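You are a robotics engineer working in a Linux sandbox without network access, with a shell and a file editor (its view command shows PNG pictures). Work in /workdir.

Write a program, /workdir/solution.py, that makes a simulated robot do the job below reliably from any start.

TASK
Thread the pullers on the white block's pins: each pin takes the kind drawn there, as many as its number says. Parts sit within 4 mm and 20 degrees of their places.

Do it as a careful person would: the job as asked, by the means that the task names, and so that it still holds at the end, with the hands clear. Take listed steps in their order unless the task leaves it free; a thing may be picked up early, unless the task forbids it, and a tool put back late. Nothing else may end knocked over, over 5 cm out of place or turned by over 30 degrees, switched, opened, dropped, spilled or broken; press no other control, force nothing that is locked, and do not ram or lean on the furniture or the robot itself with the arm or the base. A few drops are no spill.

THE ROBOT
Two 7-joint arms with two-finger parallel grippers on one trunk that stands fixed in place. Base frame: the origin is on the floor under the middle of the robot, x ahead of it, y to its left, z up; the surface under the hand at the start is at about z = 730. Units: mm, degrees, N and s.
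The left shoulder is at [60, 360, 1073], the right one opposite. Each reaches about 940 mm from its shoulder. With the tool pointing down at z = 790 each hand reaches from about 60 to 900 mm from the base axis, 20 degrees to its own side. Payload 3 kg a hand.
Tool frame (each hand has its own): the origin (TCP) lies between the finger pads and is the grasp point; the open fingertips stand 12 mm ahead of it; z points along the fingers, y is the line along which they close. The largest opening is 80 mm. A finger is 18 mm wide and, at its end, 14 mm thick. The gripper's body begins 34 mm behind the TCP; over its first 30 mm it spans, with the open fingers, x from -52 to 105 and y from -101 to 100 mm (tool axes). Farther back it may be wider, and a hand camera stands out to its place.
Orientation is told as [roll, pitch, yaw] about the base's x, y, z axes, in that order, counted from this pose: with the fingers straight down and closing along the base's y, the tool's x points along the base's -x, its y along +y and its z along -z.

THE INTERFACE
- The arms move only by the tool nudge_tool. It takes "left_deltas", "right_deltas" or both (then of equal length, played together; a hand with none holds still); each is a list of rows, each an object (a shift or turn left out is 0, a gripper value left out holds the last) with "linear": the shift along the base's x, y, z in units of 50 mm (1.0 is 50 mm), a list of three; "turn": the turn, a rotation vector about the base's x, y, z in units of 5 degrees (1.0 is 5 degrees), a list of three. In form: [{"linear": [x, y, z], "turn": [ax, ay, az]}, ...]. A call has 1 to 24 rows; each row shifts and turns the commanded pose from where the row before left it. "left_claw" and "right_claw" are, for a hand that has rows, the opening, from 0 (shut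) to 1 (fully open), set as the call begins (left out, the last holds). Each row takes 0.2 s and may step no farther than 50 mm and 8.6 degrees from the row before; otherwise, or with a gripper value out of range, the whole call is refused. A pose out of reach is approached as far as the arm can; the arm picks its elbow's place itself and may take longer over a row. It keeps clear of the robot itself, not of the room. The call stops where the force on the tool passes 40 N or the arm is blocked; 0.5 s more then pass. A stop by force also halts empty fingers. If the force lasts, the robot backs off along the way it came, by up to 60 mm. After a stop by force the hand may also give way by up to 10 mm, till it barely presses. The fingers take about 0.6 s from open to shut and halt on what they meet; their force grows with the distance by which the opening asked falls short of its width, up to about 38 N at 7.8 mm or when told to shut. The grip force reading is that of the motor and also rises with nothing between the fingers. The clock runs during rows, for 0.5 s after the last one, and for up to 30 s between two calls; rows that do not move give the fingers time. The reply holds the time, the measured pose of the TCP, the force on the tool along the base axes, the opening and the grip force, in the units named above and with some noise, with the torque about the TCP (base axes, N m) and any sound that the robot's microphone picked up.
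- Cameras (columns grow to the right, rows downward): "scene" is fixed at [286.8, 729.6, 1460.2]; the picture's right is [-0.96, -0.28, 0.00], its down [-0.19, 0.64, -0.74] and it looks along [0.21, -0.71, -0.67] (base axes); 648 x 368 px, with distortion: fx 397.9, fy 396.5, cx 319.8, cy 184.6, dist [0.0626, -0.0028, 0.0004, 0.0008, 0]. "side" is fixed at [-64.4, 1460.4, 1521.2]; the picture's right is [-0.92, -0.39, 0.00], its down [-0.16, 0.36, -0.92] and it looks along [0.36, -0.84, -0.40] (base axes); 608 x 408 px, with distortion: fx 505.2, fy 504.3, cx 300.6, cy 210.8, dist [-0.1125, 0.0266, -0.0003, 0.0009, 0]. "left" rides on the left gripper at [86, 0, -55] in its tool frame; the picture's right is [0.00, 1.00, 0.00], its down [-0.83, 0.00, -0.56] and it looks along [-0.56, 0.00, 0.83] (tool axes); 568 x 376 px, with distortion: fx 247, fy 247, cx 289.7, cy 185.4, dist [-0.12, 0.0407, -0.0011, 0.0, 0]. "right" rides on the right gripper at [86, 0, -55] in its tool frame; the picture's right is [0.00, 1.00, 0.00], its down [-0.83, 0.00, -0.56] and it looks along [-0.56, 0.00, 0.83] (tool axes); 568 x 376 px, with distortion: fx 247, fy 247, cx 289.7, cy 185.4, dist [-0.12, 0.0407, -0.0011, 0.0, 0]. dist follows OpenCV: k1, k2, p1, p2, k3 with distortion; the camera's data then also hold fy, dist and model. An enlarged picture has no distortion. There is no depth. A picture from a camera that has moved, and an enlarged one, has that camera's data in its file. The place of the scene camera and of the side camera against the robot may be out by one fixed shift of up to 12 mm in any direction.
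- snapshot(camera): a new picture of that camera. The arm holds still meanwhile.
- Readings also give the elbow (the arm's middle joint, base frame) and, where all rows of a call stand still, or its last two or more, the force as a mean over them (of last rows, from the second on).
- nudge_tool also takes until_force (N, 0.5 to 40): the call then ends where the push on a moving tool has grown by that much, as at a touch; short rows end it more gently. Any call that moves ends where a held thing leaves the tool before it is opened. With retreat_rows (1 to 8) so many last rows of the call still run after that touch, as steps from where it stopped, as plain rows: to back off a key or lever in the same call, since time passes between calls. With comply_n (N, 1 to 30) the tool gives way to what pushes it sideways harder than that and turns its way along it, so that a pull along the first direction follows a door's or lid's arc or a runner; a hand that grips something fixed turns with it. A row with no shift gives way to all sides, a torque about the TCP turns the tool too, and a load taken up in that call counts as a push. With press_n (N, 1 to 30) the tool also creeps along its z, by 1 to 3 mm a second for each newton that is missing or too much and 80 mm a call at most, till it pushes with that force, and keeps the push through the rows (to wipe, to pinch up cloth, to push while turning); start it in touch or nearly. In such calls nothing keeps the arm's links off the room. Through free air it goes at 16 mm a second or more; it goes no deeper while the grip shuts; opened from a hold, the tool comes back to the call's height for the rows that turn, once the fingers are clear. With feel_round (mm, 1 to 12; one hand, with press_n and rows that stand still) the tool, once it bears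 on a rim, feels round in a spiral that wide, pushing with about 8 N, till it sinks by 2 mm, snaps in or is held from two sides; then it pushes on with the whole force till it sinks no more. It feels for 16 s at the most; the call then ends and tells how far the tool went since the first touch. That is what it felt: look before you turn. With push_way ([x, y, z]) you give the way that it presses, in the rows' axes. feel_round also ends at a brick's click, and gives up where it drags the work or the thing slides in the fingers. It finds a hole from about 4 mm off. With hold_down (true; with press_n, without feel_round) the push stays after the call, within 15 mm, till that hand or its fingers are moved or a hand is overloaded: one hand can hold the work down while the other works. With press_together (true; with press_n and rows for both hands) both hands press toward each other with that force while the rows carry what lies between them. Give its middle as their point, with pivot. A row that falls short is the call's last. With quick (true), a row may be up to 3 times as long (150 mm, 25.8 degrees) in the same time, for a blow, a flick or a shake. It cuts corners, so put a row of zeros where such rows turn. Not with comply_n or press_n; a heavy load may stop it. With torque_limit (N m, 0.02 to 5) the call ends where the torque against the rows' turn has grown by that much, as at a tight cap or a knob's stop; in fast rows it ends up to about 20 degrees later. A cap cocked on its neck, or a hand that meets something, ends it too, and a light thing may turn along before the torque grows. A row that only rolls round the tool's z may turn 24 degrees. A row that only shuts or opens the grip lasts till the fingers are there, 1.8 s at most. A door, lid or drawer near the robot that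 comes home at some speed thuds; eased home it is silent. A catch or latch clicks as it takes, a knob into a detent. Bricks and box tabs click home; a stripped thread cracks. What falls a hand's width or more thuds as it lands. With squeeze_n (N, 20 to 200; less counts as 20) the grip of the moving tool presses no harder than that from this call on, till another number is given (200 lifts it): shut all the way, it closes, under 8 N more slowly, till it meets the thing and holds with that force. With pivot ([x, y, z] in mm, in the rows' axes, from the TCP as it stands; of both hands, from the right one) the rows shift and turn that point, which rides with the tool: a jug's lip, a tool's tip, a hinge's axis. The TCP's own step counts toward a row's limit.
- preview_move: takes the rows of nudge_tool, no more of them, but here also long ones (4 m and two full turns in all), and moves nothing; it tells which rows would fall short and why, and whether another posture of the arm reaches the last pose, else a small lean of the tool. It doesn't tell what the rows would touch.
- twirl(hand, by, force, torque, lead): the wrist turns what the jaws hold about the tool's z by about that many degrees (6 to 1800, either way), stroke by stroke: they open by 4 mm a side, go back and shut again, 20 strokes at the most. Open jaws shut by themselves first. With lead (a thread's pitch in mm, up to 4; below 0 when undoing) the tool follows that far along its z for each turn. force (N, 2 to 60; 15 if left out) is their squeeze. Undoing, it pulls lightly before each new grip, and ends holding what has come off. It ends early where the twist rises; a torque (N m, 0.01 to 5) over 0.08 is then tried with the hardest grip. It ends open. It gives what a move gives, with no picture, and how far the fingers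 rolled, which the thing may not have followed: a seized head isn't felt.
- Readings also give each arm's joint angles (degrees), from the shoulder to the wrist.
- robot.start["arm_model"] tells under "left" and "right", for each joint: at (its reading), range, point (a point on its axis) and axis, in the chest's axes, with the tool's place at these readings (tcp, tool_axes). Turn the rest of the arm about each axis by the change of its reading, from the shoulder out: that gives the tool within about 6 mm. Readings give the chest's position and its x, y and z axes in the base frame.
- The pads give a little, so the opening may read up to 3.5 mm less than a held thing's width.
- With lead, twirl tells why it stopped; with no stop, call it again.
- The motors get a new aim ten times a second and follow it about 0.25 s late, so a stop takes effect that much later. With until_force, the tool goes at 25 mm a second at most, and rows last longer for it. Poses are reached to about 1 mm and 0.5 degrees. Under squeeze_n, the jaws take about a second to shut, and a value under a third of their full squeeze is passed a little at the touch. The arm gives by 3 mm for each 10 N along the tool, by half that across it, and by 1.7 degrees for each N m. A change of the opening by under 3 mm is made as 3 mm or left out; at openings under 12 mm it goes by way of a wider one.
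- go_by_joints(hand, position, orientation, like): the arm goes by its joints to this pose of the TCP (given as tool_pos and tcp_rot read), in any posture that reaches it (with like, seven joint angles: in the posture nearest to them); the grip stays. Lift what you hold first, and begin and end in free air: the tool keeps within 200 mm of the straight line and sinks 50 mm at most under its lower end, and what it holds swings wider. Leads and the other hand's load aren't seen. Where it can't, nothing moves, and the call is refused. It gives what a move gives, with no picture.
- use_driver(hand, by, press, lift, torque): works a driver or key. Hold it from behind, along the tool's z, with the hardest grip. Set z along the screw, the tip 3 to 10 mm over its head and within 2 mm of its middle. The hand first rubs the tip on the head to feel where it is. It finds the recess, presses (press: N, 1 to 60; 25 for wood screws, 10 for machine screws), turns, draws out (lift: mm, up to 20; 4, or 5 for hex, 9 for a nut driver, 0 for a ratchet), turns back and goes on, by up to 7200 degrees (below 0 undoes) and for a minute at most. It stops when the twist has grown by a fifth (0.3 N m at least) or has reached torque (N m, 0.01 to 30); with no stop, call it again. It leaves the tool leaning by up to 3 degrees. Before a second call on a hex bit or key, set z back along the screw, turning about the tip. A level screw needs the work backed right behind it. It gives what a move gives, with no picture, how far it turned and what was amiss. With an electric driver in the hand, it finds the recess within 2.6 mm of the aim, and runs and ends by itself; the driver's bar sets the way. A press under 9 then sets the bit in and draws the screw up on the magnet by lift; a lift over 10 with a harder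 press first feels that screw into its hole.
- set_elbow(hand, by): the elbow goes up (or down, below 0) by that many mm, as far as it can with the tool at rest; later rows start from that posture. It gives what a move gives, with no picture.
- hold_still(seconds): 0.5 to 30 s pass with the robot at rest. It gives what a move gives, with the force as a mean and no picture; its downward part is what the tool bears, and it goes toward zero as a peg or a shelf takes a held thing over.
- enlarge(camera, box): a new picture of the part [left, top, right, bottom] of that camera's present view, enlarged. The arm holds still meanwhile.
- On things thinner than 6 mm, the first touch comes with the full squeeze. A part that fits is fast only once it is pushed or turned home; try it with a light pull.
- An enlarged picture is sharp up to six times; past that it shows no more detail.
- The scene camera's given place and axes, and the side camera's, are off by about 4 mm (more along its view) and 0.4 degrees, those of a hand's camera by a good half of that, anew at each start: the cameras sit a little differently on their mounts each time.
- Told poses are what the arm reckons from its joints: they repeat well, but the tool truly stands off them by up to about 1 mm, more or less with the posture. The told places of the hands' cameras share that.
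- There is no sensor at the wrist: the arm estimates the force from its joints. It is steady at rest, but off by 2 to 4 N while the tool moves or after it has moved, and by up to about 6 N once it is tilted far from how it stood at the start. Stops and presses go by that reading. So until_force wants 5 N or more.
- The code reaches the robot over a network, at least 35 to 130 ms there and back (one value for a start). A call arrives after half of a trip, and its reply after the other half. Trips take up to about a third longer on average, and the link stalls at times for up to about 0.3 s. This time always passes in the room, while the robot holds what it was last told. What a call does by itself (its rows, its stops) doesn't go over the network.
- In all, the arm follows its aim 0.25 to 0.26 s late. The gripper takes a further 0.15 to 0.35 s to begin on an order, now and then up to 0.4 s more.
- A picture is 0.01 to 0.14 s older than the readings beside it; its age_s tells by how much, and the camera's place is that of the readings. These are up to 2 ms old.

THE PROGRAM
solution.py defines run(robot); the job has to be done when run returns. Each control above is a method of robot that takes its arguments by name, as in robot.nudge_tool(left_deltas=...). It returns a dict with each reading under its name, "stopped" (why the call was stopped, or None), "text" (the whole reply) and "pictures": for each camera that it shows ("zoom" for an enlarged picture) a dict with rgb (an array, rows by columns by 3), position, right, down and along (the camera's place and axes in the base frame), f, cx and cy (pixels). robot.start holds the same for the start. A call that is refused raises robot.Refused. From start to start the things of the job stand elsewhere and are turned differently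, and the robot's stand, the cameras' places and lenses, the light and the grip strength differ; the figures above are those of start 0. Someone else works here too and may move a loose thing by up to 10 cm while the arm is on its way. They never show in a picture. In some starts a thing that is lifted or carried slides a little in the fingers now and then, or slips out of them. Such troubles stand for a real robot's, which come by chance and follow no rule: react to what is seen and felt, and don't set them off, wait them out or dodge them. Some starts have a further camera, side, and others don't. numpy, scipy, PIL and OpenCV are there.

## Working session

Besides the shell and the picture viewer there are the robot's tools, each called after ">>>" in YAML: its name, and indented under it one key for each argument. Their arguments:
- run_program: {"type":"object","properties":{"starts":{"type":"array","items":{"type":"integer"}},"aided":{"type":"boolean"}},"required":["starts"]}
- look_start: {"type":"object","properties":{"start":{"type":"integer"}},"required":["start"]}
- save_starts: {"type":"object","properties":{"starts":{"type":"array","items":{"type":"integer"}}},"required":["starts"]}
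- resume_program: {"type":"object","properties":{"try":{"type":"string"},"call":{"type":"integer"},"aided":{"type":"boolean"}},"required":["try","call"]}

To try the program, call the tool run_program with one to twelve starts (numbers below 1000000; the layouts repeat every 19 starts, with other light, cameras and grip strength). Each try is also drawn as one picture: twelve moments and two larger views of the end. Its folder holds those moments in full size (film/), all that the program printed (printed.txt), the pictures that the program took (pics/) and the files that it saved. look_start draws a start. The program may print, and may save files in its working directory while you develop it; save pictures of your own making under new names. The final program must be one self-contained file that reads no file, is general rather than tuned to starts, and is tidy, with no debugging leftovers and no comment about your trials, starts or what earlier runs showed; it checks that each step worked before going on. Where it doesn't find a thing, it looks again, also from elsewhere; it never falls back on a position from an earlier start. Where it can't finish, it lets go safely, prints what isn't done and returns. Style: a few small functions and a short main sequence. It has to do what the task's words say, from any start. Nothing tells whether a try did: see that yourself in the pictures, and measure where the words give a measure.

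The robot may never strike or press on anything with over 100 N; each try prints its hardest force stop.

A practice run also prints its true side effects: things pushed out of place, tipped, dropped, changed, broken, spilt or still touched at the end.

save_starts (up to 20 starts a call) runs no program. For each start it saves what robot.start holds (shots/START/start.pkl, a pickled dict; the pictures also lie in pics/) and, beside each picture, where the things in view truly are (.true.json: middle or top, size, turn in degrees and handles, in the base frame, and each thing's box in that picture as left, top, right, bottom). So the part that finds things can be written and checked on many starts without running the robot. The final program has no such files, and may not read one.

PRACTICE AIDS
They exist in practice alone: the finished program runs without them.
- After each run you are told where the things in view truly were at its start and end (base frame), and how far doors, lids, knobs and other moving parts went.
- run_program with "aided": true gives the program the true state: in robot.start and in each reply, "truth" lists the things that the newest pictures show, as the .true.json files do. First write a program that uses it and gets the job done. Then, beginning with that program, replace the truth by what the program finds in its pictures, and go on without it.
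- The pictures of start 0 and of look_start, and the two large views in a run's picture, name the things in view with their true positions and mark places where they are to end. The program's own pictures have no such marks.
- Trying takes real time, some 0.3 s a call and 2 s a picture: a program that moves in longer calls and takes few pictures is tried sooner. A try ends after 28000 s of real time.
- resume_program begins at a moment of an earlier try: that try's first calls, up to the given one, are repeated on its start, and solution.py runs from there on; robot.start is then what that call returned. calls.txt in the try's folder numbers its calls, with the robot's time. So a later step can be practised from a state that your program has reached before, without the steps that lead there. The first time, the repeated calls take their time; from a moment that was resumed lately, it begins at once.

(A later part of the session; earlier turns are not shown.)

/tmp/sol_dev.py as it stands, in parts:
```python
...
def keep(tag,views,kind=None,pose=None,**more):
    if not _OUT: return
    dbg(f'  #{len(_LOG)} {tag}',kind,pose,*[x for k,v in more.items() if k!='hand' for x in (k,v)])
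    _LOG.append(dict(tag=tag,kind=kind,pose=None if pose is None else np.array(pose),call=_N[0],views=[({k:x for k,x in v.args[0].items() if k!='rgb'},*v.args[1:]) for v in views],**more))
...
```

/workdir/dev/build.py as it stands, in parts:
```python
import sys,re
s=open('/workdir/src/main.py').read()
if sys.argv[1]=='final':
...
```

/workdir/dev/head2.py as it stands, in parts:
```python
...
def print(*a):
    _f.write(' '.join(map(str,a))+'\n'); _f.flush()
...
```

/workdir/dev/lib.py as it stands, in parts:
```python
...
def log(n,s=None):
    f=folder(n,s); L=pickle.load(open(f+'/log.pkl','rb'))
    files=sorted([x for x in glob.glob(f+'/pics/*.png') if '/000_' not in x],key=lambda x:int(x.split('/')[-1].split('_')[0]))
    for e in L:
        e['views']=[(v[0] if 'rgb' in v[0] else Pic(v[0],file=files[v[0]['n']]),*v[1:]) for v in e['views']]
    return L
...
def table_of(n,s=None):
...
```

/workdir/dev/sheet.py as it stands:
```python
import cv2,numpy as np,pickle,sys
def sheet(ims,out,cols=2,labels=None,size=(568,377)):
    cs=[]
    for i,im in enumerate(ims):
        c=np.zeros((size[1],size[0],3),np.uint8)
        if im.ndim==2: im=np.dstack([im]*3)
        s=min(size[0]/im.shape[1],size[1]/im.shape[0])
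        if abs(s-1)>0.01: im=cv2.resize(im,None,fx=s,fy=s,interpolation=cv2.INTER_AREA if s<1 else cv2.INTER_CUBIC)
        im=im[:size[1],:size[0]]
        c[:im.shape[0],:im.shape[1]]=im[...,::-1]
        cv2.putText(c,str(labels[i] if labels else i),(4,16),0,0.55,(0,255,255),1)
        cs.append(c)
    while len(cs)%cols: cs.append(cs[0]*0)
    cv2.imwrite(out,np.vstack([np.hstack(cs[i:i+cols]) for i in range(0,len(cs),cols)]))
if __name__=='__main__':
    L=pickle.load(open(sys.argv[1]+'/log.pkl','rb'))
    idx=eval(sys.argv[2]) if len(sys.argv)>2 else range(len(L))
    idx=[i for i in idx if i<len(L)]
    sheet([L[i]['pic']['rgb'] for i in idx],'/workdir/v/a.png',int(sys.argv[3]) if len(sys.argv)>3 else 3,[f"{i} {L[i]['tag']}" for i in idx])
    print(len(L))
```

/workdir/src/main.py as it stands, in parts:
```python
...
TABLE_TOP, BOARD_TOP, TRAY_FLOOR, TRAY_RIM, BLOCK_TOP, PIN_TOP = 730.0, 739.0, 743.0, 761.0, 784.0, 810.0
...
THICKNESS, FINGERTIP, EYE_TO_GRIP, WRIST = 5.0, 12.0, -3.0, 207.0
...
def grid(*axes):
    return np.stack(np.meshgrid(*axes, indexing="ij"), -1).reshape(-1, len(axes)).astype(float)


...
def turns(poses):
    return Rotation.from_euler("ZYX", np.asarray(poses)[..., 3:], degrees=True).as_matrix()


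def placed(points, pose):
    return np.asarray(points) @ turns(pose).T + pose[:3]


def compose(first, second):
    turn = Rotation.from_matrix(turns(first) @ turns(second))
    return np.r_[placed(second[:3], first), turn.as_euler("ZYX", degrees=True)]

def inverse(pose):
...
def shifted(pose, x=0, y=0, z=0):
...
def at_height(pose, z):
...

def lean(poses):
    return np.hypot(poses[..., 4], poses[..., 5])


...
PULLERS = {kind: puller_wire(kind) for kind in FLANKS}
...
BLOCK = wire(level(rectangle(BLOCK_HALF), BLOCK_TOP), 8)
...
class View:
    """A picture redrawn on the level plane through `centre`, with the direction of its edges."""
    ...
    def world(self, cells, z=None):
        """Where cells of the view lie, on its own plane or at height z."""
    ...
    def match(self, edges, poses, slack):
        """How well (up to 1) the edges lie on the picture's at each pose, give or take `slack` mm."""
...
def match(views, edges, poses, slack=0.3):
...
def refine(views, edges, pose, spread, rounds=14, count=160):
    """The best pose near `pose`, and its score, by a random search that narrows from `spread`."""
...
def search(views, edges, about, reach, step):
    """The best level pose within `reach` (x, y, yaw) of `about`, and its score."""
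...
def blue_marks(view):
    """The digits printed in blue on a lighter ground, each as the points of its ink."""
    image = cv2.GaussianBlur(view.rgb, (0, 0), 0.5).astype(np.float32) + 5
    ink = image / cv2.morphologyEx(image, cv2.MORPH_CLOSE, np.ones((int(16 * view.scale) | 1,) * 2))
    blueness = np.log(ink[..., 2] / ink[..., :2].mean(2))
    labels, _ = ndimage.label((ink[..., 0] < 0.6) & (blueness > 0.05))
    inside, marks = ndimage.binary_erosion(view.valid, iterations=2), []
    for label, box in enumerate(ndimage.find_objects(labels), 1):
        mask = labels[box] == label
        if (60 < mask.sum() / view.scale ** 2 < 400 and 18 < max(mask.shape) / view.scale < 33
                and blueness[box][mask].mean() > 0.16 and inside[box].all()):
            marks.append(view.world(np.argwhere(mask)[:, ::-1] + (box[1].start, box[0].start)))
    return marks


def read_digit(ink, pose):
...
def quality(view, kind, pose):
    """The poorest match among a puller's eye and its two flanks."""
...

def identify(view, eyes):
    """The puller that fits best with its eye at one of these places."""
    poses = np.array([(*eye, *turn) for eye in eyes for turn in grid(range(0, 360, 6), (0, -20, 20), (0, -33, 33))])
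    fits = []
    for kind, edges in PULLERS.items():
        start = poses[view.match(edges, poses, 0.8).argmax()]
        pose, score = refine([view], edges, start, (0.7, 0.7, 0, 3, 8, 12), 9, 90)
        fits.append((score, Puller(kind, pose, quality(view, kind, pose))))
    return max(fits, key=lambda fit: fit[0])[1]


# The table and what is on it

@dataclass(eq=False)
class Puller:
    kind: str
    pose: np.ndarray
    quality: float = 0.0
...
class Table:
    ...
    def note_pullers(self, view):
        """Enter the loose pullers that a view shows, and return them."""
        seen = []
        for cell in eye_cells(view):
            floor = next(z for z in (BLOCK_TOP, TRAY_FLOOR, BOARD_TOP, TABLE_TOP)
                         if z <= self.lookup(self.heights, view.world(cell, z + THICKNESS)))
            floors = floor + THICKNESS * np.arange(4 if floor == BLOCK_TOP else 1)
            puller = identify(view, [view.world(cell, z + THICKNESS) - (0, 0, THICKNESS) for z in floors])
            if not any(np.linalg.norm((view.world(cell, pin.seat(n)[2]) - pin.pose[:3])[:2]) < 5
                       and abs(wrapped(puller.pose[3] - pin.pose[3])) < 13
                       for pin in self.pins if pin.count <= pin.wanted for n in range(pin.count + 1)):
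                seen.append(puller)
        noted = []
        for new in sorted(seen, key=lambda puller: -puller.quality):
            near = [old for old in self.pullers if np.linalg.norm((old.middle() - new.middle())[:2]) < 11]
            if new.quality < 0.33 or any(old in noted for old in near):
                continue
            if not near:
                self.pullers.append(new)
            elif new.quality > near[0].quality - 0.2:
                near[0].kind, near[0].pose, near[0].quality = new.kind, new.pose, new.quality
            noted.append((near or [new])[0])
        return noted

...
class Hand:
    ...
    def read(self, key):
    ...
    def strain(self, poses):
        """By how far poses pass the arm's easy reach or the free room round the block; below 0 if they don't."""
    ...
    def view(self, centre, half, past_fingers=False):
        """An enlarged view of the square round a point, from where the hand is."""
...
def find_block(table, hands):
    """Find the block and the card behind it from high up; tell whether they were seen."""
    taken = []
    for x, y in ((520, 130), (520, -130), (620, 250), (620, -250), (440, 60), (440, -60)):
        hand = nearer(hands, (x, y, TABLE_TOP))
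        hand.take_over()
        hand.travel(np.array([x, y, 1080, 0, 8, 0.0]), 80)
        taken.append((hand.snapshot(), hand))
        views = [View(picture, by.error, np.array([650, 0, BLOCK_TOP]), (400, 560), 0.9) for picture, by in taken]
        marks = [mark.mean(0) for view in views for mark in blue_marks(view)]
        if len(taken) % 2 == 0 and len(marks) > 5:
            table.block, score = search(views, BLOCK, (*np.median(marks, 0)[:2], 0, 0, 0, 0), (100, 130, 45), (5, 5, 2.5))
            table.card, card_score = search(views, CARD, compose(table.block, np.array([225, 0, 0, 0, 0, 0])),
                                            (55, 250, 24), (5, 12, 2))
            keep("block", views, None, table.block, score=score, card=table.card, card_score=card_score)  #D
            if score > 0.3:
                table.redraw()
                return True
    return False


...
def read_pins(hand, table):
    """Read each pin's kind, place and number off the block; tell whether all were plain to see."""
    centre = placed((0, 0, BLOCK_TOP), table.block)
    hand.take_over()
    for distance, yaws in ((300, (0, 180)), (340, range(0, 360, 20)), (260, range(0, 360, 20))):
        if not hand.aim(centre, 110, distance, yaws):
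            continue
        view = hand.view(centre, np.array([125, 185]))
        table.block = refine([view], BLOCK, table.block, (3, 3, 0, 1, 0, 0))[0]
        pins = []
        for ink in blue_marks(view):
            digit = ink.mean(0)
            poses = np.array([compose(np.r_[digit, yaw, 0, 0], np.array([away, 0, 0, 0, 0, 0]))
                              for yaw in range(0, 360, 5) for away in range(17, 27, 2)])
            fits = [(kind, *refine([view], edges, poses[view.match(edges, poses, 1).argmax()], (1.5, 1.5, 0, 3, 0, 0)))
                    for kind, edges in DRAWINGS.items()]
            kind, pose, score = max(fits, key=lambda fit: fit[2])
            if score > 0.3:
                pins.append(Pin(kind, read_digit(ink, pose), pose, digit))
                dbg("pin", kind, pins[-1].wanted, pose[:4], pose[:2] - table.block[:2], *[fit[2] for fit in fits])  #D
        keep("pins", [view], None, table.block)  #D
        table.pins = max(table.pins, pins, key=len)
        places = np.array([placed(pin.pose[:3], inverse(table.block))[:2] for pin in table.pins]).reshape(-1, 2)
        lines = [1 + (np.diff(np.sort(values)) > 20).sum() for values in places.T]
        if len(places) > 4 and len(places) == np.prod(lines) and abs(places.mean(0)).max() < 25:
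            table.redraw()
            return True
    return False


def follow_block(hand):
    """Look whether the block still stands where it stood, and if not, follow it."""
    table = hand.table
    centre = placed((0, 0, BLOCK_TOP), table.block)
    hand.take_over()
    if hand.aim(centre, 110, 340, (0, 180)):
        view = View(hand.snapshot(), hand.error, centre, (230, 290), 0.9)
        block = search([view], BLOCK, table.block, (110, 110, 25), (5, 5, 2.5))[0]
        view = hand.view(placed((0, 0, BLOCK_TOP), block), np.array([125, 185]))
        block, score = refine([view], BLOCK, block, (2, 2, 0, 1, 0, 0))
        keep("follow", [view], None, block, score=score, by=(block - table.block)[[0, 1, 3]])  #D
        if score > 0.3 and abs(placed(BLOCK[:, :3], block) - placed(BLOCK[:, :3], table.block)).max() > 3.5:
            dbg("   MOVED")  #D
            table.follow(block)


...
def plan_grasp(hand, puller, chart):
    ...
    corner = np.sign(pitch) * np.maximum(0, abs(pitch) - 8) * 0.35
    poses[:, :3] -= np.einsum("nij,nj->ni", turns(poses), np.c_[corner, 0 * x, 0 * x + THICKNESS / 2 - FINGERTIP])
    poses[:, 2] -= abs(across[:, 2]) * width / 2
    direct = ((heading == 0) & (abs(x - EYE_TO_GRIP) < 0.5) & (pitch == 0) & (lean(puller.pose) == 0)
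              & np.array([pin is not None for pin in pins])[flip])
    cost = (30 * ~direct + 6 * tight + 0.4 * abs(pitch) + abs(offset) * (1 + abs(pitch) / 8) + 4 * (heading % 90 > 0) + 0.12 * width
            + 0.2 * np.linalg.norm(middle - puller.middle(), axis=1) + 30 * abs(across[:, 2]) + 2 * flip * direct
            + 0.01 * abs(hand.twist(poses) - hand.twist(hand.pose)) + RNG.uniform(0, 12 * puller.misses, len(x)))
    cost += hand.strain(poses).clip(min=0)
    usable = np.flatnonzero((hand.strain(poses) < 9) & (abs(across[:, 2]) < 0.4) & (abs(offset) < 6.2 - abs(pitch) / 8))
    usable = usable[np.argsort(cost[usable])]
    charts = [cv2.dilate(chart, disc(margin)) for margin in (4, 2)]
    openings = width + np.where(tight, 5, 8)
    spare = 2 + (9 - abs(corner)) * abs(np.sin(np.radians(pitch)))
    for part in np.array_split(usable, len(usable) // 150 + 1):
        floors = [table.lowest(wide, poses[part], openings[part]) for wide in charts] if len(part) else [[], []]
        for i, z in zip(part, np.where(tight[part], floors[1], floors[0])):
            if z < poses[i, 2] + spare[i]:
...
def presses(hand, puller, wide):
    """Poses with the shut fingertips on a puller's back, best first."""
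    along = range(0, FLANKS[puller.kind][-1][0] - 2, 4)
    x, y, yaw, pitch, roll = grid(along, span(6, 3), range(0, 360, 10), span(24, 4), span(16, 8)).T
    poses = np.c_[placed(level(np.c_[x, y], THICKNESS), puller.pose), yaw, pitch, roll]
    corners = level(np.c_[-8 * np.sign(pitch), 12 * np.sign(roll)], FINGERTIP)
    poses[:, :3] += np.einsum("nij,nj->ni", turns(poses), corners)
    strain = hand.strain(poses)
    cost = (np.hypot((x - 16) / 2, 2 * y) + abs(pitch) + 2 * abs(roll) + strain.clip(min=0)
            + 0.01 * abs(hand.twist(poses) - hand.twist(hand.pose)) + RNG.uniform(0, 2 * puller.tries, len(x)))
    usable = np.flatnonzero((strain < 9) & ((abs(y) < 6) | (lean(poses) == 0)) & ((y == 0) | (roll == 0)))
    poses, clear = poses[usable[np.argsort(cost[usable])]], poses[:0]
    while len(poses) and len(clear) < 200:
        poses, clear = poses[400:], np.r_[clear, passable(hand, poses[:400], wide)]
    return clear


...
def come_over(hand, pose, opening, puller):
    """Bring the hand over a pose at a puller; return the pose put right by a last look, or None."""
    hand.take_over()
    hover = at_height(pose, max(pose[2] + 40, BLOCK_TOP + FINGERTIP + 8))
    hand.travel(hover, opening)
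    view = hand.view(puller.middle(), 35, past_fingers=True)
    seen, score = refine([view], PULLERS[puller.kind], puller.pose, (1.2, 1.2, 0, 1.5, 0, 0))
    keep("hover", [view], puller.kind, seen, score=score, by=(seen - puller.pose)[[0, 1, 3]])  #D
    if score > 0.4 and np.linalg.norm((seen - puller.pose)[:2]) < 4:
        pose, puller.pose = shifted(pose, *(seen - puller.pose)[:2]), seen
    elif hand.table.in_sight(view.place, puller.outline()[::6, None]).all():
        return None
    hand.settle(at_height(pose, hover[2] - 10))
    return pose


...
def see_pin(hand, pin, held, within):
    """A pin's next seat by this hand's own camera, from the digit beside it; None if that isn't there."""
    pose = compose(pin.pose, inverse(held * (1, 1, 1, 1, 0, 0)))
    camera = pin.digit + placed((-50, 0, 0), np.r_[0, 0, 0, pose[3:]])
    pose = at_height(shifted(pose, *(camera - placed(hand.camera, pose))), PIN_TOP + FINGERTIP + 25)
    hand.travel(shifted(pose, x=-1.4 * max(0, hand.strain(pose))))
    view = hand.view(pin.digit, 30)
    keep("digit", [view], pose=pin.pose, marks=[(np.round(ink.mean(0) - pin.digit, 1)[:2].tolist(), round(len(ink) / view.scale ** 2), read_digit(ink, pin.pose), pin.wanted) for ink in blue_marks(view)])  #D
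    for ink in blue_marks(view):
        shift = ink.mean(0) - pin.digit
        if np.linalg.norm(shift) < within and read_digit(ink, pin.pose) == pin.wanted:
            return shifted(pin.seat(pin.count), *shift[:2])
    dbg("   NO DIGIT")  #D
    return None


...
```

View /workdir/v/a.png

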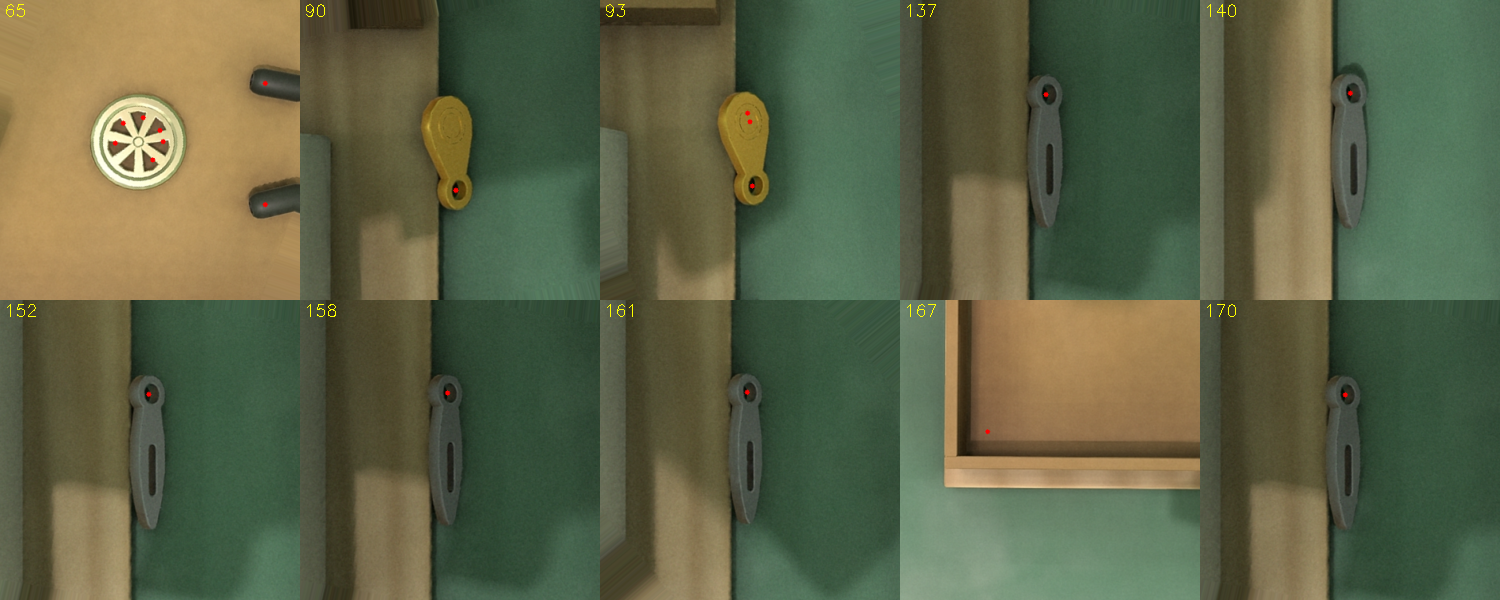

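```bash
cd /workdir && cp src/main.py /tmp/main_018.py && python3 - <<'E'
s=open('src/main.py').read()
def rep(a,b):
    global s
    assert s.count(a)==1,(s.count(a),a)
    s=s.replace(a,b)
a=s.index('def identify('); b=s.index('# The table and what is on it')
s=s[:a]+'''def identify(view, eyes):
    """The puller that fits best with its eye's top at one of these places; steep ones are tried last."""
    fits = []
    for rolls in ((0, -18, 18), (-45, -33), (33, 45)):
        poses = np.array([(*eye, *turn) for eye in eyes for turn in grid(range(0, 360, 6), (0, -20, 20), rolls)])
        poses[:, :3] -= (THICKNESS - 1) * turns(poses)[:, :, 2] + (0, 0, 1)
        for kind, edges in PULLERS.items():
            start = poses[view.match(edges, poses, 0.8).argmax()]
            pose, score = refine([view], edges, start, (0.7, 0.7, 0, 3, 8, 9), 9, 90)
            fits.append((score, Puller(kind, pose, quality(view, kind, pose))))
        best = max(fits, key=lambda fit: fit[0])[1]
        if best.quality > 0.55:
            break
    return best


'''+s[b:]
rep("identify(view, [view.world(cell, z + THICKNESS) - (0, 0, THICKNESS) for z in floors])","identify(view, [view.world(cell, z + THICKNESS) for z in floors])")
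rep("""    labels, _ = ndimage.label((ink[..., 0] < 0.6) & (blueness > 0.05))
""","""    blueness *= ink[..., 0] < 0.6
    labels, _ = ndimage.label(blueness > np.maximum(0.05, 0.3 * cv2.dilate(blueness, window)))
""")
rep("""    ink = image / cv2.morphologyEx(image, cv2.MORPH_CLOSE, np.ones((int(16 * view.scale) | 1,) * 2))
""","""    window = np.ones((int(16 * view.scale) | 1,) * 2)
    ink = image / cv2.morphologyEx(image, cv2.MORPH_CLOSE, window)
""")
rep("""            table.block, score = search(views, BLOCK, (*np.median(marks, 0)[:2], 0, 0, 0, 0), (100, 130, 45), (5, 5, 2.5))
""","""            about = (*np.median(marks, 0)[:2], 0, 0, 0, 0)
            table.block, score = max((search([view], BLOCK, about, (100, 130, 45), (5, 5, 2.5)) for view in views[-2:]),
                                     key=lambda fit: fit[1])
""")
rep("""        table.block = refine([view], BLOCK, table.block, (3, 3, 0, 1, 0, 0))[0]
""","""        table.block = search([view], BLOCK, table.block, (30, 40, 4), (2, 2, 1))[0]
""")
rep("""        keep("follow", [view], None, block, score=score, by=(block - table.block)[[0, 1, 3]])  #D
        if score > 0.3 and abs(placed(BLOCK[:, :3], block) - placed(BLOCK[:, :3], table.block)).max() > 3.5:
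""","""        digits = np.array([pin.digit for pin in table.pins])
        moved = placed(digits, compose(block, inverse(table.block)))
        agreeing = sum(np.linalg.norm(moved - ink.mean(0), axis=1).min() < 4 for ink in blue_marks(view))
        keep("follow", [view], None, block, agreeing=agreeing, by=(block - table.block)[[0, 1, 3]])  #D
        if agreeing > len(digits) / 2 and abs(moved - digits).max() > 3:
""")
rep("""        block, score = refine([view], BLOCK, block, (2, 2, 0, 1, 0, 0))
""","""        block = refine([view], BLOCK, block, (2, 2, 0, 1, 0, 0))[0]
""")
rep("placed((-50, 0, 0), np.r_[0, 0, 0, pose[3:]])","placed((-38, 0, 0), np.r_[0, 0, 0, pose[3:]])")
rep("""def lean(poses):""","""def hovering(poses):
    \"\"\"The poses from which these are approached.\"\"\"
    over = shifted(poses, z=40)
    over[..., 2] = over[..., 2].clip(min=BLOCK_TOP + FINGERTIP + 8)
    return over


def lean(poses):""")
rep("""    hover = at_height(pose, max(pose[2] + 40, BLOCK_TOP + FINGERTIP + 8))
""","""    hover = hovering(pose)
""")
rep("""    cost += hand.strain(poses).clip(min=0)
    usable = np.flatnonzero((hand.strain(poses) < 9) & """,
"""    strain = np.maximum(hand.strain(poses), hand.strain(hovering(poses)))
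    cost += strain.clip(min=0)
    usable = np.flatnonzero((strain < 9) & """)
rep("""    strain = hand.strain(poses)
    cost = (np.hypot((x - 16)""","""    strain = np.maximum(hand.strain(poses), hand.strain(hovering(poses)))
    cost = (np.hypot((x - 16)""")
open('src/main.py','w').write(s)
E
cat > /tmp/t8.py <<'E'
import sys,importlib.util; sys.path.insert(0,'/workdir/dev')
from lib import *
spec=importlib.util.spec_from_file_location('old','/tmp/main_018.py'); O=importlib.util.module_from_spec(spec); sys.modules['old']=O; spec.loader.exec_module(O)
import glob
for f in sorted(glob.glob('/workdir/runs/01[68]_start*')):
    n=int(f.split('/')[-1][:3]); s=int(f.split('start')[-1]); L=log(n,s); t,_=table_of(n,s)
    row=[]; worst=0; lost=0; wrong=0
    for i,e in enumerate(L):
        if e['tag'] in('block','pins','digit','follow'):
            if e['tag']=='digit' and i>130 and s==126: continue
            for a in e['views']:
                v=View(*a); new=blue_marks(v); old=O.blue_marks(v)
                if e['tag']!='digit':
                    if len(new)!=9 or len(old)!=9: row.append(f"{e['tag'][0]}{len(old)}>{len(new)}")
                    if e['tag']=='pins':
                        for k in new:
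                            pin=min(t.pins,key=lambda p:np.linalg.norm(p.digit-k.mean(0))); worst=max(worst,np.linalg.norm(pin.digit-k.mean(0))); wrong+=read_digit(k,pin.pose)!=pin.wanted
                else:
                    if len(new)!=len(old): row.append(f'd{i}:{len(old)}>{len(new)}')
                    elif len(new): worst=max(worst,np.linalg.norm(new[0].mean(0)-old[0].mean(0)))
    views=[View(*a) for a in L[0]['views']]; marks=[m.mean(0) for v in views for m in blue_marks(v)]; about=(*np.median(marks,0)[:2],0,0,0,0)
    fits=[search([v],BLOCK,about,(100,130,45),(5,5,2.5)) for v in views]
    b=max(fits,key=lambda f:f[1])[0]; e=[e for e in L if e['tag']=='pins'][0]; b2,sc=search([View(*e['views'][0])],BLOCK,b,(30,40,4),(2,2,1))
    print(n,s,' '.join(row[:14]),'worst',round(worst,2),'wrong',wrong,'|',[(f[0][:2]-t.block[:2]).round().tolist()+[round(f[1],2)] for f in fits],(b2-t.block)[[0,1,3]].round(1),round(sc,2),flush=True)
E
OMP_NUM_THREADS=1 python3 /tmp/t8.py 2>&1 | sed 's/np.float64//g'
```

```text
16 0  worst 0.44 wrong 0 | [[1.0, -5.0, (0.48)], [1.0, -3.0, (0.72)]] [-0.  0. -0.] 0.68
16 1 b10>9 worst 0.24 wrong 0 | [[-1.0, -0.0, (0.82)], [-4.0, -1.0, (0.45)]] [-0.  0.  0.] 0.67
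16 11 b9>10 b10>9 worst 0.36 wrong 0 | [[-2.0, 0.0, (0.85)], [-4.0, -1.0, (0.88)]] [ 0. -0.  0.] 0.67
16 15 b10>9 worst 0.59 wrong 0 | [[-2.0, -2.0, (0.76)], [-1.0, -2.0, (0.6)]] [-0. -0.  0.] 0.74
16 16 b11>11 worst 0.49 wrong 0 | [[-1.0, 3.0, (0.82)], [-1.0, -2.0, (0.83)]] [-0.  0.  0.] 0.67
16 17  worst 0.43 wrong 0 | [[-2.0, -0.0, (0.75)], [-3.0, -3.0, (0.48)]] [-0.  0.  0.] 0.69
16 18  worst 0.21 wrong 0 | [[-2.0, -3.0, (0.89)], [-2.0, -1.0, (0.68)]] [ 0.  0. -0.] 0.73
16 2 b10>9 worst 0.27 wrong 0 | [[-2.0, 1.0, (0.82)], [2.0, -0.0, (0.51)]] [ 0. -0. -0.] 0.7
16 4 b9>8 f10>10 worst 0.24 wrong 0 | [[1.0, -5.0, (0.62)], [-6.0, -3.0, (0.86)]] [-0. -0. -0.] 0.71
16 5 b10>10 worst 0.31 wrong 0 | [[-1.0, -1.0, (0.53)], [-1.0, -1.0, (0.87)]] [ 0.  0. -0.] 0.62
16 6 b9>8 worst 0.61 wrong 0 | [[4.0, -1.0, (0.81)], [-2.0, -7.0, (0.63)]] [ 0.  0. -0.] 0.71
16 8  worst 0.45 wrong 0 | [[2.0, -5.0, (0.46)], [1.0, -2.0, (0.66)]] [-0. -0.  0.] 0.69
18 119 b10>10 worst 0.39 wrong 0 | [[-2.0, 3.0, (0.87)], [1.0, -1.0, (0.78)]] [0. 0. 0.] 0.68
18 120 b8>8 worst 0.32 wrong 0 | [[3.0, -0.0, (0.57)], [-2.0, -1.0, (0.71)]] [0. 0. 0.] 0.7
18 121 b11>9 worst 0.39 wrong 0 | [[-2.0, -1.0, (0.6)], [-3.0, 3.0, (0.74)]] [ 0.   0.1 -0. ] 0.71
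18 122  worst 0.36 wrong 0 | [[-2.0, 0.0, (0.84)], [-0.0, -3.0, (0.66)]] [-0.  0. -0.] 0.67
18 123 b10>10 b10>10 worst 0.5 wrong 0 | [[-5.0, -0.0, (0.68)], [-5.0, -2.0, (0.84)]] [-0.  0.  0.] 0.71
18 124 b11>11 worst 0.23 wrong 0 | [[-5.0, -3.0, (0.59)], [3.0, 4.0, (0.72)]] [-0.  0. -0.] 0.72
18 125 b10>10 worst 0.29 wrong 0 | [[-3.0, 0.0, (0.73)], [-4.0, -2.0, (0.73)]] [-0. -0.  0.] 0.7
18 126 b11>11 d110:0>1 f10>10 worst 0.32 wrong 0 | [[0.0, -28.0, (0.47)], [-2.0, -22.0, (0.53)]] [  0.  -26.5   0. ] 0.69
18 127 b8>7 worst 0.41 wrong 0 | [[-1.0, 2.0, (0.58)], [0.0, -1.0, (0.78)]] [-0.  0. -0.] 0.66
18 15  worst 0.17 wrong 0 | [[-2.0, -2.0, (0.76)], [-1.0, -2.0, (0.59)]] [-0. -0.  0.] 0.75
18 27  worst 0.51 wrong 0 | [[-2.0, -5.0, (0.47)], [-1.0, 1.0, (0.61)]] [ 0. -0.  0.] 0.64
18 34 b11>11 worst 0.38 wrong 0 | [[1.0, 2.0, (0.53)], [-3.0, 0.0, (0.62)]] [-0.  0. -0.] 0.67
```

```bash
cd /workdir; ls; wc -l src/main.py; cat dev/build.py
```

```text
dev
pics
runs
shots
solution.py
src
start0
v
1356 src/main.py
import sys,re
s=open('/workdir/src/main.py').read()
if sys.argv[1]=='final':
    s=''.join(l for l in s.splitlines(True) if not l.rstrip().endswith('#D'))
else:
    s=s+'\n\n'+open('/workdir/dev/dbg.py').read()
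open(sys.argv[2] if len(sys.argv)>2 else '/workdir/solution.py','w').write(s)
compile(s,'solution.py','exec')
print(len(s.splitlines()),'lines')
```

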